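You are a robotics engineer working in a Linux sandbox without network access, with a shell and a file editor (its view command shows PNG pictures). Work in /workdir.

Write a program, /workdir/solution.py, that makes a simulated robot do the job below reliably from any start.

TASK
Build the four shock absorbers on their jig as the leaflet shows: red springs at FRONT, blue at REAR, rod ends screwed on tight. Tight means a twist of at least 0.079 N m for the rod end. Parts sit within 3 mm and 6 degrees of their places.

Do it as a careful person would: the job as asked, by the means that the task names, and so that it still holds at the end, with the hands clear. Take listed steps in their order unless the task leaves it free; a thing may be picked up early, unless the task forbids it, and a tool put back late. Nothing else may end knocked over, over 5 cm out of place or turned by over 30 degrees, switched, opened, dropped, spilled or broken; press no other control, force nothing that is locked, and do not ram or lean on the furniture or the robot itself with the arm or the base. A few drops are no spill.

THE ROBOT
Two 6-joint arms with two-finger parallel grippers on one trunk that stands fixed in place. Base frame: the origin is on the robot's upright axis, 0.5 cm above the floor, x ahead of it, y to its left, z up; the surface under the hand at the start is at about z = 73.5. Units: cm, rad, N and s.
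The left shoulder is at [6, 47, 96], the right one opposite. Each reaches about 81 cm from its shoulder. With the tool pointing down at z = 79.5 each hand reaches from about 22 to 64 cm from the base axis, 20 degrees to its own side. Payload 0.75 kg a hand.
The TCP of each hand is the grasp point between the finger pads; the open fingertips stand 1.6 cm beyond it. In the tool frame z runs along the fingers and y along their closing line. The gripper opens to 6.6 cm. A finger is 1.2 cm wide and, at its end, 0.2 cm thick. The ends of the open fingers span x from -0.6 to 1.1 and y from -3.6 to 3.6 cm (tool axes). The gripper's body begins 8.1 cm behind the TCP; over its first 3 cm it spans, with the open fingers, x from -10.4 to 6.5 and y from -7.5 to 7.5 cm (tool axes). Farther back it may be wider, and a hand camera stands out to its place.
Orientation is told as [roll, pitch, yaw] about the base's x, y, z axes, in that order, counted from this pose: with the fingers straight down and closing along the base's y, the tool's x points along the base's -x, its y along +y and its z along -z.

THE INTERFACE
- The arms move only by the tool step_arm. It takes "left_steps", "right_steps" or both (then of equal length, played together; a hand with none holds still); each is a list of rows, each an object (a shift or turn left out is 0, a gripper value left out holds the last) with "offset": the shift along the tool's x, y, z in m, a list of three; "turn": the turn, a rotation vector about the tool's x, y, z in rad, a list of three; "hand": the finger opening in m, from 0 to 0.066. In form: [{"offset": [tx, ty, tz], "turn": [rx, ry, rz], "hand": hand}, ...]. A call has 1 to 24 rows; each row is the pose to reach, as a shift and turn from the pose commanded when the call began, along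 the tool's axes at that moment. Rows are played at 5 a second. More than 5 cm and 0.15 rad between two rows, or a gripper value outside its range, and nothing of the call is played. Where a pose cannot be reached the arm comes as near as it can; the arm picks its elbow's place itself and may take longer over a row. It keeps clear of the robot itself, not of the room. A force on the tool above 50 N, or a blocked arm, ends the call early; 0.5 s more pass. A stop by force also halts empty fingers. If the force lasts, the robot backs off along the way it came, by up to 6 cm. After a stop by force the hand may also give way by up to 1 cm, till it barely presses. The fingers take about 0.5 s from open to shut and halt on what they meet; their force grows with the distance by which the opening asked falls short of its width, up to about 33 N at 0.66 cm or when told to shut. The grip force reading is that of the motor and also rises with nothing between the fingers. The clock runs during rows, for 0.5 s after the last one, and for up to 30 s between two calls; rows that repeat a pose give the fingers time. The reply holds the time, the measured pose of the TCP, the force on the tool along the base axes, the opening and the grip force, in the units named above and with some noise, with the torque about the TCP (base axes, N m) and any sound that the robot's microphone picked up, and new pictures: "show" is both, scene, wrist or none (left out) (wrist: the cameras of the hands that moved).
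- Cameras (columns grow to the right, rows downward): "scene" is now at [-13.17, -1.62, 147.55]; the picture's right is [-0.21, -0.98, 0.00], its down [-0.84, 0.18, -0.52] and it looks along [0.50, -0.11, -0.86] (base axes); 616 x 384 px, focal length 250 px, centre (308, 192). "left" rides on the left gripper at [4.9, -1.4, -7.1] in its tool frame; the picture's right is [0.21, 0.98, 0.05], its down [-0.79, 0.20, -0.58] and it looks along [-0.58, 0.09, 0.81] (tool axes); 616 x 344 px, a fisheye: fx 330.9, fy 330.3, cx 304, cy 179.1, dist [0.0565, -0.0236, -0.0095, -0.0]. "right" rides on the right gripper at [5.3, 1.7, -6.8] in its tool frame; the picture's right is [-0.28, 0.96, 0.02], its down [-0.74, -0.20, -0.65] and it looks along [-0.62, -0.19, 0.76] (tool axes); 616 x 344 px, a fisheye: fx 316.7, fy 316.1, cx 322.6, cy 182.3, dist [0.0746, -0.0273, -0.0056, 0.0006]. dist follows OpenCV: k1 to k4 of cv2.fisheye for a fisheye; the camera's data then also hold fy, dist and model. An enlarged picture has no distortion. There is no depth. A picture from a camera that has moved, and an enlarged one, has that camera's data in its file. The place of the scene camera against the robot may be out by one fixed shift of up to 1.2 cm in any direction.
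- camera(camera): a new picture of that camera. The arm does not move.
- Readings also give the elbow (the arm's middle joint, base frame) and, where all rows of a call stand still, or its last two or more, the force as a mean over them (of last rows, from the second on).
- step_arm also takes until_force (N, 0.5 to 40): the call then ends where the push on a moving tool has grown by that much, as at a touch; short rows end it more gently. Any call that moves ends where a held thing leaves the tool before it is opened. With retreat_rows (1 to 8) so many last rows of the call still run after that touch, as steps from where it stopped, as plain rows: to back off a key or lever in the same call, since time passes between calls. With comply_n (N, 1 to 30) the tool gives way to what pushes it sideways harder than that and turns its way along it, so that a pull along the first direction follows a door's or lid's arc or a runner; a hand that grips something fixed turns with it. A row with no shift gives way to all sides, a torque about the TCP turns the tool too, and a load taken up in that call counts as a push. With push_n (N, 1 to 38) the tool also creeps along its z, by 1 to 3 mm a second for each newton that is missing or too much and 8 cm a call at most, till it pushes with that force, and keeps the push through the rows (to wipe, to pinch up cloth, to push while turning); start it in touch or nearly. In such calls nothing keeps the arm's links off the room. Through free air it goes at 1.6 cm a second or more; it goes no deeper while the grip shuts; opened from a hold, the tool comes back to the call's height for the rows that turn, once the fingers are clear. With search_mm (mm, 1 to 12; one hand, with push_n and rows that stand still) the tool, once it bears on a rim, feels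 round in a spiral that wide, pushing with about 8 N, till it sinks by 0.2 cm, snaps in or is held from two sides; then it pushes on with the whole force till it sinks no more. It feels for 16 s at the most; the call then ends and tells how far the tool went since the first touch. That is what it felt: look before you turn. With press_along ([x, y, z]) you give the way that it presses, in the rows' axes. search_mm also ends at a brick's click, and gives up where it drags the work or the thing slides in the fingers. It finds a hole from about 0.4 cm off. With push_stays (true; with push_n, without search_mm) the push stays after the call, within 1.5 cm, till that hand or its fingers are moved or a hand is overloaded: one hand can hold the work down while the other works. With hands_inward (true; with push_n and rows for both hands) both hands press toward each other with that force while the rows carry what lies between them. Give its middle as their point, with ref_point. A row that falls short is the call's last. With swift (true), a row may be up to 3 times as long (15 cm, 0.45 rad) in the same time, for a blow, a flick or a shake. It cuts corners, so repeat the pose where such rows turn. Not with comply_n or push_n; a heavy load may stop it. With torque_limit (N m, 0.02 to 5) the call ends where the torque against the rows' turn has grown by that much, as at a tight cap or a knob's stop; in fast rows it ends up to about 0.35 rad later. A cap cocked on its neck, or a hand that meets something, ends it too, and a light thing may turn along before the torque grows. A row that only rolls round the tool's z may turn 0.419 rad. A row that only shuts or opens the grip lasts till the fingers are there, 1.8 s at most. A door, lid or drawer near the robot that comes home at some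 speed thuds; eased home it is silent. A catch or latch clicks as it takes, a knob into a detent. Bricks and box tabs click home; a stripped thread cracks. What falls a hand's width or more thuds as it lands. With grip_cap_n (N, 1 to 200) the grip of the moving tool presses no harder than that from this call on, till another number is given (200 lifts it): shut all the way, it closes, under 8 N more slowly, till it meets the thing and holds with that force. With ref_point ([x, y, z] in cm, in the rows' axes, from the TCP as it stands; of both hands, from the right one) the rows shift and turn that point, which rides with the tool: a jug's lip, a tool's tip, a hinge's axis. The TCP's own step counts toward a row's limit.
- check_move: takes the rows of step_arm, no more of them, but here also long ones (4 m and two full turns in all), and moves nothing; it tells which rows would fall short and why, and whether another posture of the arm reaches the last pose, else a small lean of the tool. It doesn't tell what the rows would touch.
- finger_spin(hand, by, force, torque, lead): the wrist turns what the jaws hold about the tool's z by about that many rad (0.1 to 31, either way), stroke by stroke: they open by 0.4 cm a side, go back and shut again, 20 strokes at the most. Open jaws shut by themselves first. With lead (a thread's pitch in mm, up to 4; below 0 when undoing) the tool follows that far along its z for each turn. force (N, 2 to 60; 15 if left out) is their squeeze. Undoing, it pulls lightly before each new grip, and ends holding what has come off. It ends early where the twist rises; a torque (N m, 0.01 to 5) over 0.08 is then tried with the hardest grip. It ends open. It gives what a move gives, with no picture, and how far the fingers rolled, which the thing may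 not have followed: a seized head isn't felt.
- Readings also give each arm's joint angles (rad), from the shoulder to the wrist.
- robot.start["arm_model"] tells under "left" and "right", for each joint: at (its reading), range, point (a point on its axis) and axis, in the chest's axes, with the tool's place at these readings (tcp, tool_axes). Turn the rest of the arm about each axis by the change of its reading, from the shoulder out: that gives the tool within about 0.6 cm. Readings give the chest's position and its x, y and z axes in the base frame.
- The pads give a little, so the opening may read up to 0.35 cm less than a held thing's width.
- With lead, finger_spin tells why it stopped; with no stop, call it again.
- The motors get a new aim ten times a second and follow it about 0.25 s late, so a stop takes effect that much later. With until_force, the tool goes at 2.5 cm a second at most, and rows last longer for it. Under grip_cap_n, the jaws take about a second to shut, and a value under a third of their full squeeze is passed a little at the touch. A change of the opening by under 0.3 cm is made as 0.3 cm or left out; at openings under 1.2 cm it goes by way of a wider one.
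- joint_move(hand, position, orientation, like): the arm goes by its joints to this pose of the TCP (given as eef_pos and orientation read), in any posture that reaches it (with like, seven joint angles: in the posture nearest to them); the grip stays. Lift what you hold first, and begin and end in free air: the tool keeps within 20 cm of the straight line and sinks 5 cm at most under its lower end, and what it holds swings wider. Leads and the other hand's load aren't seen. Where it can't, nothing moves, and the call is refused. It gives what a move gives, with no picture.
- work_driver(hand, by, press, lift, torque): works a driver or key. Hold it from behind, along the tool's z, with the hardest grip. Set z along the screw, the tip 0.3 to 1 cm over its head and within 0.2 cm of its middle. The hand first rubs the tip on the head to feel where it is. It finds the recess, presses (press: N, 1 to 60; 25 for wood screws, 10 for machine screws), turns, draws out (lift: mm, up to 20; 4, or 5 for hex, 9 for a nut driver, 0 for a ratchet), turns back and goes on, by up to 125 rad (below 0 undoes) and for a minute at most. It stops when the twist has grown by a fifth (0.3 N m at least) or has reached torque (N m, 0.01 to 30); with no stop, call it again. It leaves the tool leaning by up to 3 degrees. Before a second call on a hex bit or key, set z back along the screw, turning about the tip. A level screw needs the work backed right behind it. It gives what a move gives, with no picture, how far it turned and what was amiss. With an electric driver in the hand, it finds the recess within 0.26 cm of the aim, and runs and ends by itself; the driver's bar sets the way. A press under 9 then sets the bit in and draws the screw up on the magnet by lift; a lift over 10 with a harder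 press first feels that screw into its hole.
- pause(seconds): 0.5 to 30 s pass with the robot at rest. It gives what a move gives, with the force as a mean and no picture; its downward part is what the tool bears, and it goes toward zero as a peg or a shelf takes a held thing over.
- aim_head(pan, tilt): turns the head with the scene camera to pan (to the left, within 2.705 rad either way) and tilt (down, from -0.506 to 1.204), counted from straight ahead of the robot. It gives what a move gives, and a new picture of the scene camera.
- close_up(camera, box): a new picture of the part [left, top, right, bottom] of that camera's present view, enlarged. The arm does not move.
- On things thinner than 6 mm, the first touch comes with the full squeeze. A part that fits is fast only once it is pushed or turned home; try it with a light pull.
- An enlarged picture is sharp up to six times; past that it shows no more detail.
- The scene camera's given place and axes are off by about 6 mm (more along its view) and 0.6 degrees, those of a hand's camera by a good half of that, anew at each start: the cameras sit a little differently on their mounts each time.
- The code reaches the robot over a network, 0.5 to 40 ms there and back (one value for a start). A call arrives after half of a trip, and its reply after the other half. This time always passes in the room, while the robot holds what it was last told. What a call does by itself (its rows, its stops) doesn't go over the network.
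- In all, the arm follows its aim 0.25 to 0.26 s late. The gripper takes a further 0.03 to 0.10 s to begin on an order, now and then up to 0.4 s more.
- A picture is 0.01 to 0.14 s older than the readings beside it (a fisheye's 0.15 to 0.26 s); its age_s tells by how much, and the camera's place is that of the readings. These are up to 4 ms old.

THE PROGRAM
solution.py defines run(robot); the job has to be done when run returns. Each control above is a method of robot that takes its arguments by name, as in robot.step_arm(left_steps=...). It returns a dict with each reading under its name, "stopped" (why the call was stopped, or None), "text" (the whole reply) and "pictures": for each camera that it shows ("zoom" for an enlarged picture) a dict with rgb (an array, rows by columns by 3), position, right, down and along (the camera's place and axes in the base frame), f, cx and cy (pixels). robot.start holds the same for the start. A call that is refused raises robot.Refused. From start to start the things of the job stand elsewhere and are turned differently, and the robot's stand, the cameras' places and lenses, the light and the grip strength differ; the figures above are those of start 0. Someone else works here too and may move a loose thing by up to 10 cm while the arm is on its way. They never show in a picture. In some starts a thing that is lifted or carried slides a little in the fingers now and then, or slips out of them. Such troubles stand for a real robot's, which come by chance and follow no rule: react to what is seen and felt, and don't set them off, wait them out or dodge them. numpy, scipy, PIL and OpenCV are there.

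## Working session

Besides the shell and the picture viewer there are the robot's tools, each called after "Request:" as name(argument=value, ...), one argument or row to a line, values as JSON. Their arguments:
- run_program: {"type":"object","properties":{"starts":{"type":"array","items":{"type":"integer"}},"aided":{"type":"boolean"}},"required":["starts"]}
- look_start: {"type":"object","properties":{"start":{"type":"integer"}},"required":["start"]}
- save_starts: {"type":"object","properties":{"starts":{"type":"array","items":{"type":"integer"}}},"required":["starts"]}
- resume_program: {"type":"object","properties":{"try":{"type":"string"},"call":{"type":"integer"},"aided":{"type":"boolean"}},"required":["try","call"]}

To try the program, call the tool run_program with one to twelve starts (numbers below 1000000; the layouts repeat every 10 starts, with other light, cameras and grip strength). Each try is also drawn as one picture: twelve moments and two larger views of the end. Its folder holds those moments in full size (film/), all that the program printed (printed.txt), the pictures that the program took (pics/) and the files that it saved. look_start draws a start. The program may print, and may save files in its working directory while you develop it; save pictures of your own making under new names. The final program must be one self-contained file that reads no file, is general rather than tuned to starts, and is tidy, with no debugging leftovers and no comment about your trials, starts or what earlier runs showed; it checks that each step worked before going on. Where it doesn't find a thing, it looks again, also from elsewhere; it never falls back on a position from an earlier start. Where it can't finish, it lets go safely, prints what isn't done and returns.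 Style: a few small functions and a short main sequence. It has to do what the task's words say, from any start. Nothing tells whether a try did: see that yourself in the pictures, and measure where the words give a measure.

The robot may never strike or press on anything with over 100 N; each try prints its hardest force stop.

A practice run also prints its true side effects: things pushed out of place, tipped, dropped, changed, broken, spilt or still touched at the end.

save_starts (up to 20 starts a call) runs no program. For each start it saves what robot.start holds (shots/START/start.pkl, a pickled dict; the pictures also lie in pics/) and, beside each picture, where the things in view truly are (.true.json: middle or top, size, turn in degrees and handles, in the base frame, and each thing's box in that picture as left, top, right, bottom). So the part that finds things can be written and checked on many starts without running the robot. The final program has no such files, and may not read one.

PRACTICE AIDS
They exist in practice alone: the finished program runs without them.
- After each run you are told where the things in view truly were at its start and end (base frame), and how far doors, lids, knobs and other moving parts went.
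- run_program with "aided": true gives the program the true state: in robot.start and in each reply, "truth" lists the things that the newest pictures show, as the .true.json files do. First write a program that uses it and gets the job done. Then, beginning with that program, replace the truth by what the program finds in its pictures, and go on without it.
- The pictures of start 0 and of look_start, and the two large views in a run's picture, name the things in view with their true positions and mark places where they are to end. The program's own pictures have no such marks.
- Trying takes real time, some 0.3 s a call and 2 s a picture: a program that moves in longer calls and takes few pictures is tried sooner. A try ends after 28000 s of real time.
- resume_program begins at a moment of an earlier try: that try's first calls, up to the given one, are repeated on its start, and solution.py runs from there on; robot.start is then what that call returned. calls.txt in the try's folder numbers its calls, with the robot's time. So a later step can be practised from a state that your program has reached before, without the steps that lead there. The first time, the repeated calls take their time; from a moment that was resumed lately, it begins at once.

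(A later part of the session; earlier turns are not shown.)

```bash
cd /workdir && cat src/40_arm.py src/50_calibration.py src/55_survey.py
```

```text
# ---------------------------------------------------------------- arms
# Postures count six joints so that the tool's axes are Rz Ry Ry Rz Ry Rz, with straight links.

JOINTS = [0, 1, 3, 4, 5, 6]
LEEWAY = np.array([0.15, 0.025, 0.15, 0.15, 0.15, 0.15])
STRAIGHTEST_ELBOW = 0.2
OPEN_WIDE, SHUT = 6.6, 0.1


class Arm:
    """An arm with its hand camera. Poses are true ones: the readings corrected by the calibration."""

    def __init__(self, robot, side):
        self.robot, self.side = robot, side
        model, self.lens = robot.start["arm_model"][side], robot.start["pictures"][side]
        shoulder, elbow, wrist = np.array(model["point"])[[1, 3, 5]]
        self.shoulder = shoulder + robot.start["chest position"]
        self.links = [norm(elbow - shoulder), norm(wrist - elbow), norm(model["tcp"] - wrist)]
        self.outward = np.sign(shoulder[1])
        self.signs = np.array([-self.outward, 1, 1, -self.outward, 1, -self.outward])
        self.zeros = np.array([0, 0.196, -0.196, 0, 0, 0])
        self.low, self.high = np.array(model["range"])[JOINTS].T + self.zeros + np.outer([0.4, -0.4], LEEWAY)
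        self.low[2] = STRAIGHTEST_ELBOW
        self.offsets, self.shift, self.trim = np.zeros(6), np.zeros(3), np.zeros((2, 6))
        self.note(robot.start)
        self.mount = inv(self.tool) @ camera_pose(self.lens)
        self.aim, self.load, self.squeezing = None, None, False

    def note(self, reply):
        """Takes over the readings of a reply."""
        self.reply, self.width = reply, reply[self.side + "_width"]
        angles = np.array(reply[self.side + "_joint angles"])[JOINTS] * self.signs + self.zeros
        axes = Rotation.from_euler("xyz", reply[self.side + "_orientation"]).as_matrix() @ FINGERS_DOWN
        finer = self.solutions(pose(reply[self.side + "_eef_pos"] + self.shift, axes))
        self.reading = next((q for q in finer if norm(q - angles) < 0.02), angles)

    @property
    def posture(self):
        return self.reading + self.offsets

    @property
    def tool(self):
        return self.forward(self.posture)

    @property
    def fingers(self):
        return Thing(fingers_shape(self.width), self.tool, 1.0)

    @property
    def held(self):
        return self.load.at(self.tool @ self.load.pose)

    @property
    def camera(self):
        return self.tool @ self.mount

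    @property
    def twist(self):
        return self.reply[self.side + "_ft_torque"][2]

    def hold(self, part):
        """Notes where the part in the fingers is."""
        self.load = part.at(inv(self.tool) @ part.pose)

    def elbow(self, q):
        return self.shoulder + self.shift + self.links[0] * rot_z(q[0]) @ rot_y(q[1]) @ UP

    def forward(self, q):
        forearm = rot_z(q[0]) @ rot_y(q[1] + q[2])
        axes = forearm @ rot_z(q[3]) @ rot_y(q[4]) @ rot_z(q[5])
        return pose(self.elbow(q) + self.links[1] * forearm[:, 2] + self.links[2] * axes[:, 2], axes)

    def solutions(self, tool):
        upper, lower, hand = self.links
        wrist = tool[:3, 3] - hand * tool[:3, 2] - self.shoulder - self.shift
        cosine = (wrist @ wrist - upper ** 2 - lower ** 2) / (2 * upper * lower)
        if abs(cosine) > 1:
            return []
        waist, bend = heading(wrist), np.arccos(cosine)
        lift = np.arctan2(norm(wrist[:2]), wrist[2]) - np.arctan2(lower * np.sin(bend), upper + lower * cosine)
        rest = rot_y(-lift - bend) @ rot_z(-waist) @ tool[:3, :3]
        return [np.array([waist, lift, bend, heading(flip * rest[:, 2]), flip * tilt(rest),
                          np.arctan2(flip * rest[2, 1], -flip * rest[2, 0])]) for flip in (1, -1)]

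    def inverse(self, tool, near=None):
        """The posture that reaches the pose, or None. With near, it continues that posture."""
        postures = [q for q in self.solutions(tool)
                    if np.all(q - self.offsets > self.low) and np.all(q - self.offsets < self.high)]
        if near is None:
            return min(postures, key=lambda q: abs(q[3]), default=None)
        return next((q for q in postures if np.abs(q - near).max() < 1.4), None)

    def limited(self, q):
        return np.clip(q, self.low + self.offsets, self.high + self.offsets)

    def balls(self, q, hand):
        """Balls round the forearm, the camera and the hand."""
        tool = self.forward(q)
        forearm = row_of_balls((*self.elbow(q), 5), (*apply(tool, -self.links[2] * UP), 4), 8)
        return np.vstack([placed(tool, np.vstack([hand, (*apply(self.mount, -0.6 * UP), 1.5)])), forearm])

    def body(self, q, width):
        """The arm as an obstacle."""
        return obstacle(self.balls(q, fingers_shape(width).balls))

    def command(self, q, directions):
        """The motor angles at which the soft joints come to rest in the posture, coming in these directions."""
        hand = self.forward(q)[:3, 2]
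        forearm, weight = rot_z(q[0]) @ rot_y(q[1] + q[2]), np.cross(UP, hand)
        lever = np.sin(q[1]) + 0.6 * np.sin(q[1] + q[2]) + 0.15 * hand @ rot_z(q[0])[:, 0]
        sag = [0, 4.5 + 17 * lever, 6, 11 * weight @ forearm[:, 2], 3 * weight @ forearm @ rot_z(q[3])[:, 1], 0]
        friction = np.array([2.0, 10 + 8.5 * abs(lever), 6.5, 2.3, 3, 2.2])
        trim = np.where(directions > 0, *self.trim) * np.abs(directions)
        return q - self.offsets + (directions * friction - sag) / 1000 + trim

    def jump(self, goal):
        """Goes straight through joint space, in legs so short that the robot takes no detour."""
        start = self.posture
        points = np.array([self.forward(q)[:3, 3] for q in np.linspace(start, goal, 9)])
        bulge = norm(points - np.linspace(points[0], points[-1], 9), axis=1).max()
        dip = points[[0, -1], 2].min() - points[:, 2].min()
        for q in np.linspace(start, goal, 2 + int(np.sqrt(max(bulge / 16, dip / 3))))[1:]:
            self.move_joints(q)

    def move_joints(self, q, halvings=4):
        angles = self.command(q, np.clip((q - self.posture) / 0.02, -1, 1))
        aim = self.forward(angles)
        try:
            self.note(self.robot.joint_move(
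                hand=self.side, position=(aim[:3, 3] - self.shift).tolist(),
                orientation=Rotation.from_matrix(aim[:3, :3] @ FINGERS_DOWN).as_euler("xyz").tolist(),
                like=np.insert((angles - self.zeros) * self.signs, 2, 0).tolist()))
        except self.robot.Refused as refusal:
            if halvings < 2: print("refused", self.side, self.posture, q, refusal)  # dev
            if not halvings:
                raise Setback(f"the {self.side} arm was refused: {refusal}") from None
            for leg in ((self.posture + q) / 2, q):
                self.move_joints(leg, halvings - 1)
        else:
            self.finish(aim)

    def finish(self, aim):
        """The commanded pose is known only after a call that ran through."""
        self.aim = None if self.reply["stopped"] or "out of reach" in self.reply["text"] else aim
        if self.reply["stopped"]:
            raise Setback(f"the {self.side} arm was stopped: {self.reply['stopped']}")

    def play(self, rows, aim, **options):
        try:
            self.note(self.robot.step_arm(**{self.side + "_steps": rows}, **options))
        except self.robot.Refused as refusal:
            self.aim = None
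            raise Setback(f"the {self.side} arm was refused: {refusal}") from None
        self.finish(aim)

    def follow(self, tools, free=True):
        """Plays a path of up to 20 poses. In free air, the miss at its end trims the friction model."""
        if self.aim is None:
            self.jump(self.posture)
        path = [self.posture]
        for tool in tools:
            path.append(self.inverse(tool, path[-1]))
            if path[-1] is None:
                raise Setback(f"the {self.side} arm cannot reach that far")
        steps = np.diff(path, axis=0)
        directions = np.sign(steps) * (np.abs(steps) * len(steps) > 0.001)
        aims = [self.forward(self.command(q, d)) for q, d in zip(path, [*directions, directions[-1]])]
        rows = [inv(self.aim) @ aim for aim in aims + aims[-1:]]
        rows = [{"offset": (row[:3, 3] / 100).tolist(), "turn": rotvec(row).tolist()} for row in rows]
        swift = any(norm(rotvec(b @ inv(a))) > 0.14 for a, b in zip([self.aim, *aims], aims))
        self.play(rows, aims[-1], swift=swift)
        if free:
            miss = np.clip(path[-1] - self.posture, -0.008, 0.008) * [0.4, 0.6, 0.4, 0.1, 0.2, 0.1]
            self.trim = np.clip(self.trim + miss * [directions[-1] > 0, directions[-1] < 0], -0.012, 0.012)

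    def slide(self, goal, step=1.0, free=True):
        """Goes along a straight line."""
        start = self.tool
        shift, turn = goal[:3, 3] - start[:3, 3], rotvec(goal @ inv(start))
        count = int(np.clip(max(norm(shift) / step, norm(turn) / 0.06) + 1.5, 1, 20))
        shares = np.sin(np.arange(1, count + 1) / count * np.pi / 2)
        self.follow([moved(start, share * shift, share * turn) for share in shares], free)

    def settle(self, goal, tolerance=0.12, tries=4):
        for _ in range(tries):
            self.slide(goal)
            if norm((goal - self.tool)[:3, 3]) < tolerance:
                break

    def rest(self):
        self.note(self.robot.pause(seconds=0.5))

    def grip(self, width, **options):
        self.squeezing = width == 0
        self.play([{"hand": width / 100}] * 2, self.aim, **options)

    def open(self, width):
        if abs(self.width - width) > 0.3:
            self.grip(width)

    def look(self, point, radius):
        """An enlarged picture of the hand camera that shows so much round the point."""
        local = apply(inv(self.camera), point)
        angle = np.arctan2(norm(local[:2]), local[2])
        pixel = (self.lens["cx"], self.lens["cy"]) + self.lens["f"] * angle * unit(local[:2])
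        size = np.clip(2 * self.lens["f"] * np.arctan(radius / norm(local)), 104, 336)
        reply = self.robot.close_up(camera=self.side, box=box_round(pixel, (size, size), self.lens))
        return View(reply["pictures"]["zoom"], self.camera)


class Head:
    """The scene camera, turned toward the table."""

    def __init__(self, robot, pan):
        self.robot = robot
        self.lens = robot.aim_head(pan=pan, tilt=0.85)["pictures"]["scene"]
        self.whole = View(self.lens, camera_pose(self.lens))

    def look(self, point, zoom=6.0):
        box = box_round(self.whole.project(point), self.whole.size / zoom, self.lens)
        return View(self.robot.close_up(camera="scene", box=box)["pictures"]["zoom"], self.whole.camera)

    def panorama(self, points):
        """One sharp picture that shows all the points, put together from enlarged ones."""
        width, height = self.whole.size
        pixels = self.whole.project(points)
        cells = np.unique(pixels[self.whole.shows(pixels)] * 6 // self.whole.size, axis=0).astype(int)
        rgb = cv2.resize(self.lens["rgb"], None, fx=6, fy=6)
        for column, row in cells:
            box = np.array([column * width, row * height, (column + 1) * width, (row + 1) * height])
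            tile = self.robot.close_up(camera="scene", box=(box / 6).tolist())["pictures"]["zoom"]
            place = rgb[box[1]:box[3], box[0]:box[2]]
            place[:] = np.clip(tile["rgb"] * np.median((place + 1.0) / (tile["rgb"] + 1.0), axis=(0, 1)), 0, 255)
        (left, top), (right, bottom) = cells.min(0) * self.whole.size, (cells.max(0) + 1) * self.whole.size
        return View({"rgb": rgb[top:bottom, left:right], "f": tile["f"], "cx": tile["cx"] + box[0] - left,
                     "cy": tile["cy"] + box[1] - top}, self.whole.camera)


# ---------------------------------------------------------------- calibration

ROUGH_TABLE = 74.0
WORK_AREA = grid(np.arange(24, 78, 3), np.arange(-68, 50, 3), [ROUGH_TABLE, ROUGH_TABLE + 6])
SIGHT_ANGLE = 0.4
# How far the six joints, the shoulder's place and the hand camera's axes are apt to be off.
ERROR_SIZES = [0.02, 0.007, 0.007, 0.1, 0.1, 0.1] + [1.0] * 3 + [0.006] * 3


def leaning(azimuth, lean):
    """Tool axes with the camera on the side of the azimuth and the hand leaning over to that side."""
    return rot_z(azimuth + np.pi) @ rot_y(-lean) @ FINGERS_DOWN


def viewpoint(arm, point, azimuth, elevation, distance):
    """The tool pose from which the hand camera sees the point past the fingertips."""
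    axes = leaning(azimuth, np.pi / 2 - elevation - SIGHT_ANGLE)
    return pose(point + distance * rot_z(azimuth) @ rot_y(-elevation)[:, 0] - axes @ arm.mount[:3, 3], axes)


def parked(arm):
    return arm.inverse(pose(arm.shoulder + (17, 20 * arm.outward, 8), leaning(np.pi + 0.85 * arm.outward, 0)))


def calibrate_mount(arm):
    """Shifts the hand camera to where it sees its own fingers."""
    view = arm.look(arm.fingers.point(0.5), 6)
    fingers, share = view.find(arm.fingers, 0.9, depth=0.7, sigma=(1, 1, 1, 0.002, 0.002, 0.002))
    return share, inv(fingers.pose) @ view.camera


def coloured(view):
    """Masks of what is red and what is blue."""
    red, green, blue = np.moveaxis(cv2.GaussianBlur(view.rgb, (0, 0), 1).astype(np.float32) + 3, 2, 0)
    return (red > 1.6 * green) & (red * blue > 1.3 * green ** 2), blue > 1.3 * red


def closed(mask, size):
    return cv2.morphologyEx(mask.astype(np.uint8), cv2.MORPH_CLOSE, np.ones((size, size)))


def find_jig(view):
    """The jig, from the pair of a red and a blue label that its outline fits best."""
    labels, found = [], []
    for mask in coloured(view):
        _, _, stats, middles = cv2.connectedComponentsWithStats(closed(mask, 21))
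        areas = stats[:, cv2.CC_STAT_AREA]
        labels.append(view.on_level(middles[(areas > 900) & (areas < 7000)], ROUGH_TABLE + PLATE_THICKNESS))
    for front, rear in itertools.product(*labels):
        scale, axes = norm(front - rear) / 14, rot_z(heading(front - rear) - np.pi / 2)
        if 0.82 < scale < 1.25:
            jig = Thing(JIG, pose((front + rear) / 2 + 2.8 * scale * axes[:, 0], axes), scale)
            found.append(view.find(jig, 1.5, depth=3, sigma=(3, 3, 3, 0.004, 0.004, 0.1)))
    jig, share = max(found, key=lambda fit: fit[1], default=(None, 0))
    if share < 0.5:
        raise Setback("the jig is not in view")
    return jig


def sight_jig(arm, jig):
    """Postures of the arm, each with the pose of its camera against the jig."""
    mounts, sightings = [calibrate_mount(arm)], []
    for turn, elevation, distance in ((0.1, 0.75, 42), (0.9, 0.7, 44), (0.5, 0.9, 36), (-0.4, 0.8, 40),
                                      (1.5, 0.95, 35), (0.5, 0.55, 38), (1.1, 0.95, 33), (-0.15, 0.9, 37),
                                      (1.4, 0.7, 44), (0.45, 0.7, 46), (1.0, 0.9, 38), (0.2, 0.9, 40)):
        posture = arm.inverse(viewpoint(arm, jig.middle, np.pi - turn * arm.outward, elevation, distance))
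        if posture is None or len(sightings) == 6:
            continue
        arm.jump(posture)
        arm.rest()
        if len(mounts) < 3:
            mounts.append(calibrate_mount(arm))
            arm.mount = max(mounts, key=lambda fit: fit[0])[1]
        view = arm.look(jig.middle, 20)
        rolls = np.outer(span(0.1, 0.05), unit(jig.middle - view.camera[:3, 3]))
        seen, share = max((view.find(jig.at(moved(jig.pose, turn=roll)), 8, [arm.fingers], 3, sigma=[5] * 6)
                           for roll in rolls), key=lambda fit: fit[1])
        seen, share = view.fit(seen, [arm.fingers], sigma=[5] * 6)
        if share > 0.55:
            sightings.append((arm.reading, inv(seen.pose) @ view.camera))
    arm.jump(parked(arm))
    if len(sightings) < 3:
        raise Setback(f"the {arm.side} camera does not find the jig")
    return sightings


def calibrate(arms, head, rough):
    """Finds the joints' offsets and the cameras' true poses, and returns the true jig."""
    sightings = [sight_jig(arm, rough) for arm in arms]
    mounts = [arm.mount for arm in arms]

    def jig_of(x):
        return Thing(JIG, pose(rough.pose[:3, 3] + x[:3], rot_z(heading(rough.pose[:, 0]) + x[3])),
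                     rough.scale * (1 + x[4]))

    def misses(x):
        result = [x[5:] / np.tile(ERROR_SIZES, 2)]
        for arm, mount, seen, errors in zip(arms, mounts, sightings, x[5:].reshape(2, -1)):
            arm.offsets, arm.shift, arm.mount = errors[:6], errors[6:9], moved(mount, turn=errors[9:], about=UP)
            for reading, camera in seen:
                camera = jig_of(x).pose @ pose(camera[:3, 3] * (1 + x[4]), camera[:3, :3])
                miss = inv(arm.forward(reading + arm.offsets)) @ camera @ inv(arm.mount)
                result += [(apply(miss, 15 * UP) - 15 * UP) / 0.07, rotvec(miss) / 0.003]
        return np.concatenate(result)

    solution = least_squares(misses, np.zeros(29), x_scale="jac", loss="soft_l1", f_scale=5, max_nfev=15).x
    solution = least_squares(misses, solution, x_scale="jac", loss="cauchy", f_scale=2, max_nfev=15).x
    if np.median(np.abs(misses(solution))) > 2:
        raise Setback("the hand cameras disagree about the jig")
    jig, camera = jig_of(solution), inv(rough.pose) @ head.whole.camera
    head.whole.camera[:] = jig.pose @ pose(camera[:3, 3] * jig.scale / rough.scale, camera[:3, :3])
    print("jig", jig.pose[:3, 3], round(jig.scale, 3), [len(s) for s in sightings], np.abs(misses(solution)).mean().round(2))  # dev
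    return jig


# ---------------------------------------------------------------- finding the parts

COUNTS = {DAMPER: 4, RED_SPRING: 2, BLUE_SPRING: 2, CUP: 4, COLLAR: 4, ROD_END: 4}
LEAST_SCORES = {DAMPER: 0.76, RED_SPRING: 0.72, BLUE_SPRING: 0.72, CUP: 0.98, COLLAR: 0.92, ROD_END: 0.82}
# The tilts and rolls at which the parts usually rest, and those at which they may after a fall.
UPRIGHT, LYING = (0, 0), (np.pi / 2, 0)
USUAL_RESTS = dict.fromkeys(COUNTS, [UPRIGHT]) | {CUP: [UPRIGHT, (np.pi, 0)], ROD_END: [UPRIGHT, (1.71, 0), (1.5, 1.57)]}
FALLEN_RESTS = dict.fromkeys(COUNTS, [LYING]) | {DAMPER: [(1.63, 0)], ROD_END: [(1.2, 0), (2.2, 0), (1.6, 0.8), (1.6, -0.8)]}
TABLE_MAP = np.arange(18, 90, 0.5), np.arange(-78, 58, 0.5)


class Colours:
    """Masks, at half size, of where a picture has the colour of each kind of part, judged against the table."""

    def __init__(self, view):
        self.view = view
        small = cv2.pyrDown(view.rgb)
        table = cv2.medianBlur(np.pad(small[::8, ::8], ((20, 20), (20, 20), (0, 0)), "reflect"), 41)[20:-20, 20:-20]
        self.yellowness = np.log((small[..., 0] + 2.0) / (small[..., 2] + 2.0))
        tint = np.log((small + 2.0) / (cv2.resize(table, small.shape[1::-1]) + 2.0))
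        red, green, blue = np.moveaxis(tint, 2, 0)
        yellow = closed((red - blue > 0.25) & (green - blue > 0.15), 7)
        dark = closed((green < -0.4) & (2 * red - blue < -0.8) & (blue - red < 1), 7)
        _, labels, stats, _ = cv2.connectedComponentsWithStats(dark)
        self.masks = {DAMPER: yellow, CUP: yellow,
                      RED_SPRING: closed((red - green > 0.35) & (red + blue - 2 * green > 0.2), 15),
                      BLUE_SPRING: closed((blue - red > 0.75) & (blue > -0.3), 15),
                      COLLAR: closed((blue - red > 0.1) & (blue > -0.4), 17),
                      ROD_END: dark * (stats[labels, cv2.CC_STAT_AREA] < 1200)}
        self.rough = closed(cv2.morphologyEx(tint, cv2.MORPH_GRADIENT, np.ones((3, 3))).max(2) > 0.2, 9)

    def sample(self, image, points):
        columns, rows = np.clip(self.view.project(points) // 2, 0, np.array(image.shape[::-1]) - 1).astype(int).T
        return image[rows, columns]

    def cover(self, things, margin=0):
        """The mask of what the things cover."""
        mask = np.zeros_like(self.rough)
        for thing in things:
            hull = cv2.convexHull(np.round(self.view.project(self.view.outline(thing)[0]) / 2).astype(np.int32))
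            cv2.polylines(cv2.fillConvexPoly(mask, hull, 1), [hull], True, 1, 2 * margin + 1)
        return mask

    def spots(self, shape, known):
        """Pixels all over the unexplained patches of the part's colour, from the likeliest on."""
        mask = cv2.pyrDown((self.masks[shape] > self.cover(known, 1)).astype(np.float32))
        response = (mask > 0.5) * (1 + cv2.GaussianBlur(mask, (0, 0), 2.5) - cv2.GaussianBlur(mask, (0, 0), 6))
        for _ in range(400):
            _, best, _, pixel = cv2.minMaxLoc(response)
            if best > 0:
                cv2.circle(response, pixel, int(4 + shape.height), 0, -1)
                yield 4 * np.array(pixel)

    def score(self, part, share):
        """The share of its outline that is seen, and half as much for a patch of its colour that has this outline."""
        mask, inside = self.masks[part.shape], self.cover([part])
        patch = mask & self.cover([part], 10)
        return share + 0.5 * cv2.countNonZero(patch & inside) / (cv2.countNonZero(patch | inside) + 1)


def resting_poses(shape, rests):
    """The ways in which the shape can rest on the level 0."""
    for angle, roll in rests:
        axes = rot([angle, 0, 0]) @ rot_z(roll)
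        across = np.sqrt(1.0001 - (shape.edges[:, 3:6] @ axes[2]) ** 2)
        lowest = np.min(shape.edges[:, :3] @ axes[2] - np.abs(shape.edges[:, 6]) * across)
        if shape is DAMPER and not angle:
            lowest -= STAND_FLOOR
        for turn in AZIMUTHS if np.sin(angle) > 0.1 else AZIMUTHS[:12 if shape is ROD_END else 1]:
            yield pose(-lowest * UP, rot_z(turn) @ axes)


def refine(colours, part, known):
    """The resting part fitted to the picture, and its score."""
    near = [thing for thing in known if norm(thing.middle - part.middle) < 10]
    part, _ = colours.view.best_shift(part, grid(span(0.5, 0.07), span(0.35, 0.07), [0]), 1, near)
    part, share = colours.view.fit(part, near, 2, (0.3, 0.3, 0.01, 0.005, 0.005, 0.1), part.middle)
    return part, colours.score(part, share)


def guesses_at(bench, view, shape, pixel, frames):
    """The part near the pixel in each of the resting poses, with how well it meets the picture's edges."""
    floor, across = bench.floor(view.on_level(pixel, bench.table + 1.6)[0]), span(0.9 + 0.25 * shape.height, 0.13)
    shifts, guesses = grid(across, across, [0]), []
    for frame in frames:
        part = Thing(shape, pose(frame[:3, 3] * bench.scale + floor * UP, frame[:3, :3]), bench.scale)
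        part = part.shifted(view.on_level(pixel, part.middle[2])[0] - part.middle)
        slack = max(2, int(0.13 * view.focal / norm(part.middle - view.camera[:3, 3])))
        guesses.append(view.best_shift(part, shifts, slack))
    return guesses


def distinct(found, known, least):
    """The finds with at least that score, the best first, that keep out of each other and of the known parts."""
    parts = []
    for part, score in best_first(found):
        if score > least and all(gap(part.balls, other.balls) > -0.7 for other in known + parts):
            parts.append(part)
    return parts


def search(bench, colours, shape, rests):
    """Adds the missing parts of this shape that the picture shows to the loose ones."""
    view, frames, known, found = colours.view, list(resting_poses(shape, rests)), bench.parts(), []
    sockets = [Thing(SOCKET, bench.jig.pose @ pose(place * bench.scale), bench.scale) for place in SOCKET_PLACES]
    pixels = [pixel for pixel in colours.spots(shape, known + sockets)
              if bench.on_top(view.on_level(pixel, bench.table + 2)[0])]
    for pixel in pixels[:25 + 100 // len(frames)]:
        guesses = best_first(guesses_at(bench, view, shape, pixel, frames))[:5]
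        found += [refine(colours, part, known) for part, _ in guesses]
        if len(distinct(found, known, LEAST_SCORES[shape] + 0.12)) >= bench.missing(shape):
            break
    SCORES.extend((p, dict(found)[p]) for p in distinct(found, known, 0))  # dev
    bench.loose += distinct(found, known, LEAST_SCORES[shape])[:bench.missing(shape)]


def find_strip(bench, view):
    places = np.array([place for place in grid(*TABLE_MAP, [bench.table]) if bench.on_top(place)])
    strips = [Thing(STRIP, pose(places.mean(0), rot_z(turn)), bench.scale) for turn in np.arange(0, np.pi, 0.07)]
    guesses = [view.best_shift(strip, places - places.mean(0), 5, (), 40) for strip in strips]
    fits = [view.find(strip, 1, sigma=(1, 1, 1, 0.001, 0.001, 0.1)) for strip, _ in best_first(guesses)[:8]]
    strip, share = best_first(fits)[0]
    strip = strip.at(pose(view.on_level(view.project(strip.point(0)), bench.table)[0], strip.pose[:3, :3]))
    print("strip", strip.pose[:3, 3], np.array([f[1] for f in fits]))  # dev
    return [strip] if share > 0.45 else []


def table_top(bench, colours):
    """A map of the table as far as it shows: its wood is more yellow than the leaflets and the jig's plate."""
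    yellowness = colours.sample(colours.yellowness, grid(*TABLE_MAP, [bench.table])).reshape(len(TABLE_MAP[0]), -1)
    plate = colours.sample(colours.yellowness, apply(bench.jig.pose, grid([2.8], span(12, 1), [0])))
    wood = yellowness > (np.median(plate) + np.median(yellowness[10:90, 60:200])) / 2
    outlines, _ = cv2.findContours(1 - closed(~wood, 3), cv2.RETR_EXTERNAL, cv2.CHAIN_APPROX_SIMPLE)
    top = cv2.fillPoly(np.zeros(wood.shape, np.uint8), [max(outlines, key=cv2.contourArea)], 1)
    return binary_fill_holes(closed(top, 11))


def leaflets(bench):
    """Balls along the boards that lean back from where the table's far side is hidden."""
    ends = TABLE_MAP[0][len(bench.top) - 1 - bench.top[::-1].argmax(0)]
    inner = [i for i in range(3, len(ends) - 3) if 58 < ends[i] < 84 and np.ptp(ends[i - 3:i + 4]) < 3]
    return obstacle([(ends[i] + 2 + 0.5 * height, TABLE_MAP[1][i], bench.table + height, 1.8)
                     for i in inner if i % 4 == 0 or i - 1 not in inner or i + 1 not in inner
                     for height in range(1, 30, 3)])


def clutter(bench, colours):
    """Balls on all else that lies on the table."""
    rough = colours.rough > colours.cover([bench.jig, *bench.strips, *bench.parts()], 7)
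    rough = cv2.dilate(1 - closed(~rough, 2), np.ones((9, 9)))
    points = grid(TABLE_MAP[0][::3], TABLE_MAP[1][::3], [bench.table + 0.9])
    found = (colours.sample(rough, points) > 0) & binary_erosion(bench.top, iterations=4)[::3, ::3].ravel()
    return obstacle([(*point, 1.1) for point in points[found]])


def survey(bench, view):
    """Checks the known loose parts in the overview and looks for the missing ones."""
    colours = Colours(view)
    if bench.top is None:
        bench.top = table_top(bench, colours)
        bench.fixtures.append(leaflets(bench))
    if not any(view.fit(strip, reach=2)[1] > 0.45 for strip in bench.strips):
        bench.strips = find_strip(bench, view)
    bench.loose = [part for part in bench.loose if refine(colours, part, bench.parts([part]))[1] > LEAST_SCORES[part.shape]]
    for shape, rests in (*USUAL_RESTS.items(), *FALLEN_RESTS.items()):
        if bench.missing(shape):
            search(bench, colours, shape, rests)
    bench.clutter = clutter(bench, colours)


SCORES = []  # dev
```

```bash
cd /workdir && cat src/60_bench.py src/70_grasps.py src/75_handling.py
```

```text
# ---------------------------------------------------------------- the bench and free paths

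ROBOT_DECK = obstacle([*row_of_balls((15, -70, 80.5, 3), (15, 70, 80.5, 3), 47),
                       *[(6, y, z, 8) for y in (47, -47) for z in (86, 95)]])


class Bench:
    """The robot and all that is known of the table before it."""

    def __init__(self, arms, head, jig):
        self.arms, self.head, self.jig, self.scale = arms, head, jig, jig.scale
        self.table, self.top, self.clutter = jig.point(-PLATE_THICKNESS)[2], None, obstacle([])
        self.loose, self.examined, self.strips, self.fixtures = [], [], [], [ROBOT_DECK]
        self.stacks = [[] for _ in SOCKET_PLACES]

    def other(self, arm):
        return self.arms[arm is self.arms[0]]

    def parts(self, but=()):
        return [part for part in itertools.chain(self.loose, *self.stacks) if part not in but]

    def things(self, but=()):
        return [self.jig, self.clutter, *self.strips, *self.fixtures, *self.parts(but)]

    def missing(self, shape):
        return COUNTS[shape] - sum(part.shape is shape for part in self.parts() + [a.load for a in self.arms if a.load])

    def on_top(self, point):
        row, column = (int(2 * (x - axis[0]) + 0.5) for x, axis in zip(point, TABLE_MAP))
        return 0 <= row < self.top.shape[0] and 0 <= column < self.top.shape[1] and self.top[row, column]

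    def floor(self, point):
        """The height of what a part rests on there."""
        for thing, height in (self.jig, PLATE_THICKNESS), *((strip, STRIP_HEIGHT) for strip in self.strips):
            if thing.contains(np.array([*point[:2], self.table + 0.3])):
                return self.table + height * self.scale
        return self.table

    def room(self, arm, width, things, load=None):
        """A function that tells how much of the wanted room the arm has in a posture. Fingertips need least."""
        obstacles, hand = np.vstack([thing.balls for thing in things]), fingers_shape(width).balls
        obstacles = obstacles[norm(obstacles[:, :3] - arm.shoulder, axis=1) < 88]
        if load is not None:
            hand = np.vstack([hand, load.balls])

        def clearance(q, extra=0.0):
            balls = arm.balls(q, hand)
            centres, radii = balls[:, :3], balls[:, 3]
            beside = (cdist(centres, obstacles[:, :3]) - obstacles[:, 3]).min(1)
            below = centres[:, 2] - self.table + 0.5 * (radii < 0.7)
            return np.min((np.minimum(beside, below) - radii) / (extra + 0.35 + 0.5 * np.minimum(radii, 2)))
        return clearance

    def room_now(self, arm):
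        other = self.other(arm)
        things = [*self.things(), other.body(other.posture, other.width), *([other.held] if other.load else [])]
        return self.room(arm, arm.width, things, arm.load)

    def travel(self, arm, goal):
        """Takes the arm to a posture, lifting it as far as the way needs."""
        room, ends = self.room_now(arm), np.array([arm.tool, arm.forward(goal)])[:, :3, 3]

        def lifted(q, angle):
            return arm.limited(q + angle * np.array([0, -1, 0, 0, np.cos(q[3]), 0]))

        def drawn_in(q, angle):
            return arm.limited(q + angle * np.array([0, -0.9, 1, 0, 0, 0]))

        def margin(route):
            postures = [q for a, b in zip(route, route[1:]) for q in np.linspace(a, b, int(20 * norm(b - a)) + 4)]
            distances = [norm(ends - arm.forward(q)[:3, 3], axis=1).min() for q in postures]
            return min(room(q, min(3.5, 0.2 * far)) for q, far in zip(postures[1:], distances[1:]))

        lifts = sorted(itertools.product((0, 0.12, 0.25, 0.45), repeat=2), key=sum)
        vias = [[lifted(q, angle) for q, angle in zip((arm.posture, goal), angles) if angle] for angles in lifts]
        vias += [[drawn_in(arm.posture, first), lifted(drawn_in(goal, second), 0.2)]
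                 for first, second in grid([0.3, 0.6, 1], [0, 0.5, 1])]
        vias += [[np.r_[parked(arm)[0] * share + q[0] * (1 - share), lifted(q, angle)[1:]] for q in (arm.posture, goal)]
                 for share, angle in grid([0.2, 0.5], [0.1, 0.3])]
        routes = []
        for via in vias:
            routes.append(([*via, goal], margin([arm.posture, *via, goal])))
            if routes[-1][1] >= min(1, room(goal)):
                break
        route, best = best_first(routes)[0]
        if best < 0.6: print("  narrow way", arm.side, round(best, 2), SPY.n)  # dev
        if best < min(room(arm.posture), 0):
            raise Setback(f"the {arm.side} arm finds no free way")
        for posture in route:
            arm.jump(posture)

    def park(self, arm):
        if norm(arm.posture - parked(arm)) > 0.1:
            self.travel(arm, parked(arm))

    def go(self, arm, tool):
        """Travels to a pose, sending the other arm away if it is idle and near."""
        goal, other = arm.inverse(tool), self.other(arm)
        if goal is None:
            raise Setback(f"the {arm.side} arm cannot reach that far")
        way = np.vstack([arm.body(q, arm.width).balls for q in np.linspace(arm.posture, goal, 6)[1:]])
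        if other.load is None and gap(way, other.body(other.posture, other.width).balls) < 7:
            self.park(other)
        self.travel(arm, goal)

    def watch(self, arm, point, wanted, postures):
        """Brings the hand camera as near as it can to a view (azimuth, elevation, distance) of the point,
        out of the way of the other arm in these postures."""
        other = self.other(arm)
        bodies = [other.body(q, other.width + 1.5) for q in postures]
        room = self.room(arm, OPEN_WIDE, self.things() + bodies)
        screens = np.vstack([thing.balls for thing in self.parts() + bodies[:1]])
        screens = screens[norm((screens[:, :3] - point)[:, :2], axis=1) > 3.5]
        changes = grid(span(3.1, 0.2), np.arange(0, 0.7, 0.15), np.arange(0, 41, 8))
        drawbacks = norm([np.tan(changes[:, 0]), 0.2 * changes[:, 0], 2 * changes[:, 1], 0.025 * changes[:, 2]], axis=0)
        for change in changes[np.argsort(drawbacks)]:
            tool = viewpoint(arm, point, *(change + wanted))
            posture, ray = arm.inverse(tool), row_of_balls((*point, 1.4), (*(tool @ arm.mount)[:3, 3], 0.5), 20)
            if posture is not None and gap(ray, screens) > 0 and room(posture, 3) > 1:
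                arm.open(OPEN_WIDE)
                self.travel(arm, posture)
                if np.min(drawbacks[np.all(changes == change, 1)]) > 1: print("  watch", change)  # dev
                return arm.rest()
        raise Setback(f"the {arm.side} camera gets no view")


# ---------------------------------------------------------------- choosing grasps
# A grasp pinches a part on its axis. It is an azimuth, a lean and a height in the part's frame.

LEANS = span(3.0, 0.15)
FINE_OFFSETS = grid([0, np.pi / 24], [0, 0.05, -0.05])
GRASP_AXES = np.stack([leaning(*angles) for angles in grid(AZIMUTHS, LEANS)], 1)
# For each kind of part: its width, how far the fingertips reach past the pinch, and the heights to pinch it at.
WIDTHS = {DAMPER: 2.0, COLLAR: 2.86, RED_SPRING: 2.6, BLUE_SPRING: 2.6, CUP: 2.8, ROD_END: 1.35}
BITES = {DAMPER: 0.5, COLLAR: 0.3, RED_SPRING: 0.7, BLUE_SPRING: 0.7, CUP: 0.35, ROD_END: 0.35}
PINCHES = {DAMPER: (5.6, 2.9), COLLAR: (0.45,), RED_SPRING: (3.4, 0.9, 5.3), BLUE_SPRING: (3.4, 0.9, 5.3),
           CUP: (0.55,), ROD_END: (1.85, 0.4)}
WORST = 3.0


def opening(part):
    return WIDTHS[part.shape] * part.scale + (0.9 if part.shape is ROD_END else 1.3)


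def backed(tool, distance):
    return tool @ pose(-distance * UP)


def spun(frame, angle):
    return frame @ pose(rotation=rot_z(angle))


def hand_at(part, azimuth, lean, height):
    """The tool pose of a grasp."""
    axes = part.pose[:3, :3] @ leaning(azimuth, lean)
    return pose(part.point(height) - axes @ (0.35 - 0.3 * axes[2, 0], 0, 1.6 - BITES[part.shape]), axes)


def carrying(arm, frame):
    """The tool pose that brings the held part to the pose."""
    return frame @ inv(arm.load.pose)


def least(options):
    """The option that begins with the least cost."""
    return min(options, key=lambda option: option[0])


def penalty(margin):
    return max(1 / margin - 1, 0.0) if margin > 0.1 else np.inf


def strains(arm, room, tools):
    """For each pose of a path, how hard it is: 0 unless near a joint's limit, a straight joint or an obstacle."""
    q = None
    for tool in tools:
        q = arm.inverse(tool, q)
        if q is None:
            yield np.inf
            return
        angles = q - arm.offsets
        yield (penalty(np.min(np.minimum(angles - arm.low, arm.high - angles) / LEEWAY) - 0.25)
               + penalty(min(abs(q[4]), abs(angles[4])) / 0.2 - 0.25) + 1.5 * max(0.75 - q[2], 0) + penalty(room(q)))


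def strain(arm, room, tools):
    worst = 0.0
    for value in strains(arm, room, tools):
        worst = max(worst, value)
        if worst == np.inf:
            break
    return worst


def approach(tool):
    return [backed(tool, 6), tool, backed(tool, 3), raised(tool, 3)]


def hand_costs(part):
    """The cost of each azimuth and lean: the fingers should close about level, and lean slightly."""
    up = np.einsum("i,ijk->jk", part.pose[2, :3], GRASP_AXES).reshape(len(AZIMUTHS), len(LEANS), 3)
    costs = 0.6 * np.abs(np.arctan2(-up[..., 0], -up[..., 2]) - 0.4) + 3 * np.abs(up[..., 1])
    return np.where((up[..., 2] < 0.2) & (np.abs(up[..., 1]) < 0.3), costs, np.inf)


def grasp_costs(arm, room, part, height, path):
    """The cost of each azimuth and lean, with the strain of the path there."""
    costs = hand_costs(part)
    for i, j in np.argwhere(costs < np.inf):
        costs[i, j] += strain(arm, room, path(hand_at(part, AZIMUTHS[i], LEANS[j], height)))
    return costs


def slant(shape, height):
    """The cost of each azimuth: a rod end's head is taken by its faces, else by its narrow sides."""
    if shape is not ROD_END or height < 1:
        return 0.0
    return np.tile([0, 0.5, 2, np.inf, np.inf, np.inf, 1, np.inf, np.inf, np.inf, 2, 0.5], 2)[:, None]


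def plan_pick(arm, room, part, height, wishes, limit, offsets=((0, 0),)):
    """The cost and the grasp for taking a part, if any is cheaper than the limit. Offsets refine the angles."""
    costs, best = hand_costs(part) + wishes + slant(part.shape, height), (np.inf, None)
    for i, j in zip(*np.unravel_index(np.argsort(costs, None), costs.shape)):
        if costs[i, j] + 0.05 > min(best[0], limit) or norm(part.middle - arm.shoulder) > sum(arm.links) + 1:
            break
        for turn, lean in offsets:
            grasp = AZIMUTHS[i] + turn, LEANS[j] + lean, height
            best = least([best, (costs[i, j] + strain(arm, room, approach(hand_at(part, *grasp))), grasp)])
    return best


def plan_fetch(bench, parts, wishes, things=None):
    """The cost, the arm, the part and the grasp of the best pick. Wishes are costs by arm and height."""
    best = np.inf, None, None, None
    for ((arm, height), wish), part in itertools.product(wishes.items(), parts):
        room = bench.room(arm, opening(part), [thing for thing in things or bench.things() if thing is not part])
        awkward = norm(part.middle - arm.shoulder) > 70 or tilt(part.pose) > 0.5
        cost, grasp = plan_pick(arm, room, part, height, wish, best[0], FINE_OFFSETS[:6 if awkward else 1])
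        best = least([best, (cost, arm, part, grasp)])
    return best


# ---------------------------------------------------------------- taking, leaving and passing parts

def look_at(arm, thing, radius):
    return arm.look(thing.middle, max(0.45 * thing.shape.height, 1.6) * thing.scale + radius + 0.4)


def expect(found, share):
    if share < FAIRLY:
        raise Setback(f"the {found.shape.name} is not where it was expected")
    return found


def sight(arm, thing, radius, others=()):
    """The thing where this hand camera sees it. The distance that the picture tells is trusted only in part."""
    found = expect(*look_at(arm, thing, radius).find(thing, radius, [arm.fingers, *others], 0.6 * radius,
                                                     sigma=(1, 1, 1, 0.002, 0.002, 0.1), centre=thing.middle))
    ray = unit(found.middle - arm.camera[:3, 3])
    return found.shifted((0.6 if thing.shape is ROD_END else 0.2) * ray * (ray @ (thing.middle - found.middle)))


def examine(bench, part):
    """The part as it rests, seen from close by."""
    arm = min(bench.arms, key=lambda arm: norm(arm.shoulder - part.middle))
    bench.watch(arm, part.middle, (heading(arm.shoulder - part.middle), 0.7, 18), [bench.other(arm).posture])
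    view, frames = look_at(arm, part, 2), resting_poses(part.shape, USUAL_RESTS[part.shape] + FALLEN_RESTS[part.shape])
    guesses = best_first(guesses_at(bench, view, part.shape, view.project(part.middle), frames))
    found, share = best_first(view.fit(guess, [arm.fingers], 12, (0.3, 0.3, 0.2, 0.03, 0.03, 0.15), guess.middle)
                              for guess, _ in guesses[:15])[0]
    rec("examine", view=pack(view), thing=pt(part), found=pt(found), share=share, cam=arm.side)  # dev
    print("examine", part.middle, found.middle - part.middle, np.degrees([tilt(part.pose), tilt(found.pose), norm(rotvec(inv(part.pose) @ found.pose))]).round(), round(share, 2), SPY.n)  # dev
    return expect(found, share)


def find_held(view, part, radius, others):
    """The held part as the view shows it. It counts as tilted in the fingers only if that fits clearly better."""
    straight, share = view.find(part, radius, others, sigma=(0.2, 0.2, 0.2, 0.0005, 0.0005, 0.005), centre=part.middle)
    tilted, better = view.fit(straight, others, 16, (0.1, 0.1, 0.1, 0.1, 0.1, 0.05), straight.middle)
    return (tilted, better) if better > share + 0.12 / part.shape.height else (straight, share)


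def check_grip(arm):
    if arm.width < SHUT:
        name, arm.load = arm.load.shape.name, None
        raise Setback(f"the {name} is not in the {arm.side} hand")


def find_between(view, part, fingers):
    """The held part wherever it has slid or swung to between the fingers, and how well it shows."""
    axes, pinch = fingers.pose[:3, :3], apply(fingers.pose, (0.35, 0, 1.1))
    hinges = np.array([axes[:, 1], np.cross(axes[:, 1], part.pose[:3, 2])])
    part = part.shifted(axes[:, 1] * (axes[:, 1] @ part.pose[:3, :2] @ apply(inv(part.pose), pinch)[:2]))

    def fits(reach, swings, leans, play):
        shifts = grid(span(reach, 0.1), [0], span(reach, 0.1)) @ axes.T
        guesses = best_first(view.best_shift(part.at(moved(part.pose, turn=turn, about=pinch)), shifts, 4, [fingers])
                             for turn in grid(swings, leans) @ hinges)
        return [view.fit(guess, [fingers], 8, (0.2, 0.2, 0.2, play, play, 0.01), pinch) for guess, _ in guesses[:8]]

    def merit(fit):
        change = fit[0].pose @ inv(part.pose)
        return (fit[1] - 0.08 * norm(apply(change, pinch) - pinch)
                - min(4 * norm(rotvec(change)), 0.12) / part.shape.height - 0.1 * norm(rotvec(change)))

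    far = 0.8 + 0.2 * part.shape.height
    return max(fits(0.3, [0], [0], 0.0005) + fits(far, [0], [0], 0.0005)
               + fits(0.4, span(0.2, 0.05), span(0.1, 0.05), 0.04) + fits(far, np.sinh(span(3, 0.25)) / 7, [0], 0.04), key=merit)


def inspect_load(arm):
    """Finds how the part sits in the fingers."""
    check_grip(arm)
    view = look_at(arm, arm.held, 0.8)
    held, share = find_between(view, arm.held, arm.fingers)
    rec("load", view=pack(view), thing=pt(arm.held), found=pt(held), share=share, cam=arm.side, others=[pt(arm.fingers)])  # dev
    if norm(held.middle - arm.held.middle) > .2 or tilt(inv(held.pose) @ arm.held.pose) > .04 or share < .5: print("  load moved", held.middle - arm.held.middle, np.degrees(tilt(inv(held.pose) @ arm.held.pose)).round(), round(share, 2), SPY.n)  # dev
    if share > FAINTLY:
        arm.hold(held)


def come_up(bench, arm, thing, tool, others=()):
    """Brings the hand to a pose by the thing, looking at the thing on the way. Returns the thing as it was seen."""
    hand = inv(thing.pose) @ tool
    bench.go(arm, backed(tool, 6))
    arm.rest()
    thing = sight(arm, thing, 1.6, others)
    for distance in (2.5, 1.5, 1):
        arm.slide(backed(thing.pose @ hand, distance))
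        before, thing = thing, sight(arm, thing, 0.8, others)
        if norm(thing.middle - before.middle) < 0.25:
            break
        print("  sight moved", thing.middle - before.middle, SPY.n)  # dev
    arm.settle(thing.pose @ hand)
    return thing


def take(bench, arm, part, grasp, others=()):
    arm.open(opening(part))
    first = part  # dev
    part = come_up(bench, arm, part, hand_at(part, *grasp), others)
    miss = (arm.tool - hand_at(part, *grasp))[:3, 3]  # dev
    arm.grip(0, grip_cap_n=200)
    print("take", arm.side, part.shape.name, np.degrees(grasp[:2]).round(), grasp[2], part.middle, "off", part.middle - first.middle, "miss", miss, arm.width, "q2 %.2f" % arm.posture[2], SPY.n)  # dev
    arm.hold(part)
    check_grip(arm)


def headroom(bench, part):
    """How far the part has to rise to be clear of the stack that it is on."""
    tips = [stack[0].point(ROD_TIP + 1.5) - part.point(0) for stack in bench.stacks if stack]
    return max((tip[2] for tip in tips if norm(tip[:2]) < 3), default=0)


def pick(bench, arm, part, grasp):
    take(bench, arm, part, grasp)
    bench.loose.remove(part)
    arm.slide(raised(arm.tool, max(headroom(bench, part), 3)))
    inspect_load(arm)


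def leave(arm, part, distance=4):
    """Lets go of the part and backs away from it."""
    arm.load = None
    arm.grip(opening(part))
    arm.slide(backed(arm.tool, distance), 1.5)


def free_spots(bench, radius):
    """Places on the table with so much room round them, the handiest first."""
    obstacles = np.vstack([thing.balls for thing in bench.things()])
    places = sorted(grid(np.arange(26, 47, 4), span(24, 4), [bench.table]), key=lambda place: norm(place[:2] - (34, 0)))
    return [place for place in places
            if bench.on_top(place - (radius - 1.5, 0, 0)) and gap(np.array([[*place, radius]]), obstacles) > 0]


def plan_station(bench, arm, wishes):
    """The cost and the pose for standing the held part on a free spot, to be taken up again as wished."""
    room, options = bench.room(arm, opening(arm.load), bench.things()), [(np.inf, None)]
    for place in free_spots(bench, 3.5):
        frames = [pose(place, rot_z(turn)) for turn in AZIMUTHS]
        cost, frame = least((strain(arm, room, approach(carrying(arm, frame))), frame) for frame in frames)
        if cost < least(options)[0]:
            options.append((cost + plan_fetch(bench, [arm.load.at(frame)], wishes)[0], frame))
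        if least(options)[0] < min(wish.min() for wish in wishes.values()) + 0.1 * len(options):
            break
    return least(options)


def put_down(bench, arm, frame):
    bench.go(arm, raised(carrying(arm, frame), 3))
    arm.rest()
    inspect_load(arm)
    arm.settle(raised(carrying(arm, frame), 0.5))
    arm.slide(raised(carrying(arm, frame), -0.25), 0.25, free=False)
    print("put down", arm.side, frame[:3, 3], (arm.held.pose - frame)[:3, 3], SPY.n)  # dev
    part = arm.load.at(moved(frame, (arm.held.pose - frame)[:3, 3] * (1, 1, 0)))
    leave(arm, part)
    sight(arm, part, 0.8)
    bench.loose.append(part)


def set_aside(bench, arm):
    """Lays the held part on a free spot, in any way that it can rest."""
    part, room = arm.load, bench.room(arm, opening(arm.load), bench.things())
    rests = FALLEN_RESTS[DAMPER] if part.shape is DAMPER else USUAL_RESTS[part.shape] + [LYING]
    options = [(np.inf, None)]
    for place, rest, turn in itertools.product(free_spots(bench, 3 + 0.3 * part.shape.height)[:12:4],
                                               resting_poses(part.shape, rests), AZIMUTHS):
        frame = spun(pose(place + rest[:3, 3] * bench.scale, rest[:3, :3]), turn)
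        frame = moved(frame, (place - part.at(frame).middle) * (1, 1, 0))
        options.append((strain(arm, room, approach(carrying(arm, frame))) + np.sin(tilt(frame)), frame))
    if least(options)[1] is None:
        raise Setback(f"there is no place for the {part.shape.name}")
    put_down(bench, arm, least(options)[1])


def meeting_place(bench):
    return np.array([34, -2, bench.table + 13])


def offers(bench, arm):
    """Costs and poses for holding out the part between the arms, best upright."""
    room, place = bench.room(arm, opening(arm.load), bench.things(), arm.load), meeting_place(bench)
    tools = [carrying(arm, pose(place, rot_z(turn))) for turn in AZIMUTHS]
    tools += [spun(pose(place + 3 * UP, leaning(np.pi - turn * arm.outward, lean)), roll)
              for turn, lean, roll in grid([0.6, 1.2, 1.8], [0.5, 1, 1.5], span(1.6, 0.8))]
    costs = [(strain(arm, room, [tool, backed(tool, 7)]) + 0.3 * (1 + tool[1, 2] * arm.outward)
              + 0.5 * tilt(tool @ arm.load.pose), tool) for tool in tools if tool[1, 2] * arm.outward < 0]
    return sorted((option for option in costs if option[0] < WORST), key=lambda option: option[0])


def watch_load(view, arm, shift, others=()):
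    """The held part, how well it shows and the fingers, in a view of the other hand's camera."""
    shift = shift + view.offset([arm.held.shifted(shift), arm.fingers.shifted(shift)], 1.5, others)
    fingers = arm.fingers.shifted(shift)
    return *find_held(view, arm.held.shifted(shift), 0.4, [fingers, *others]), fingers


def sight_eye(arm, camera):
    """Has the other hand's camera tell which way the eye of the held damper is turned."""
    view = camera.look(arm.held.point(1.5), 3.2)
    held, _, fingers = watch_load(view, arm, np.zeros(3))
    eyes = [Thing(EYE, spun(held.pose, turn), held.scale) for turn in AZIMUTHS[:12]]
    eye, share = best_first(view.fit(eye, [fingers], 4, (0.1, 0.1, 0.1, 0.01, 0.01, 0.15), eye.point(1)) for eye in eyes)[0]
    turn = wrap(heading((inv(arm.held.pose) @ eye.pose)[:, 0]), np.pi)
    rec("eye", view=pack(view), found=pt(eye), share=share, cam=camera.side)  # dev
    print("  eye", np.degrees(turn).round(), round(share, 2), SPY.n)  # dev
    if share > FAINTLY:
        arm.load = arm.load.at(spun(arm.load.pose, turn))


def read_eye(bench, arm):
    """Shows the held damper's eye to the other hand."""
    other, choices = bench.other(arm), offers(bench, arm)
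    if choices:
        bench.go(arm, choices[0][1])
    bench.watch(other, arm.held.point(1), (heading(other.shoulder - arm.held.middle), 0.0, 21), [arm.posture])
    inspect_load(arm)
    sight_eye(arm, other)


def plan_hand_over(bench, giver, wishes):
    """The cost, the giver's pose and the taker's grasp for passing the part through the air."""
    taker, best = bench.other(giver), (np.inf, None, None)
    for cost, tool in offers(bench, giver):
        part = giver.load.at(tool @ giver.load.pose)
        hands = [giver.body(giver.inverse(tool), width) for width in (giver.width, opening(part))]
        room = bench.room(taker, opening(part), bench.things() + hands)
        for height in PINCHES[part.shape]:
            more, grasp = plan_pick(taker, room, part, height, wishes[taker, height] + cost, best[0])
            best = least([best, (more, tool, grasp)])
    return best


def hand_over(bench, giver, tool, grasp):
    taker = bench.other(giver)
    bench.go(giver, tool)
    giver.rest()
    inspect_load(giver)
    take(bench, taker, giver.held, grasp, [giver.fingers])
    leave(giver, giver.load, 7)
    inspect_load(taker)
```

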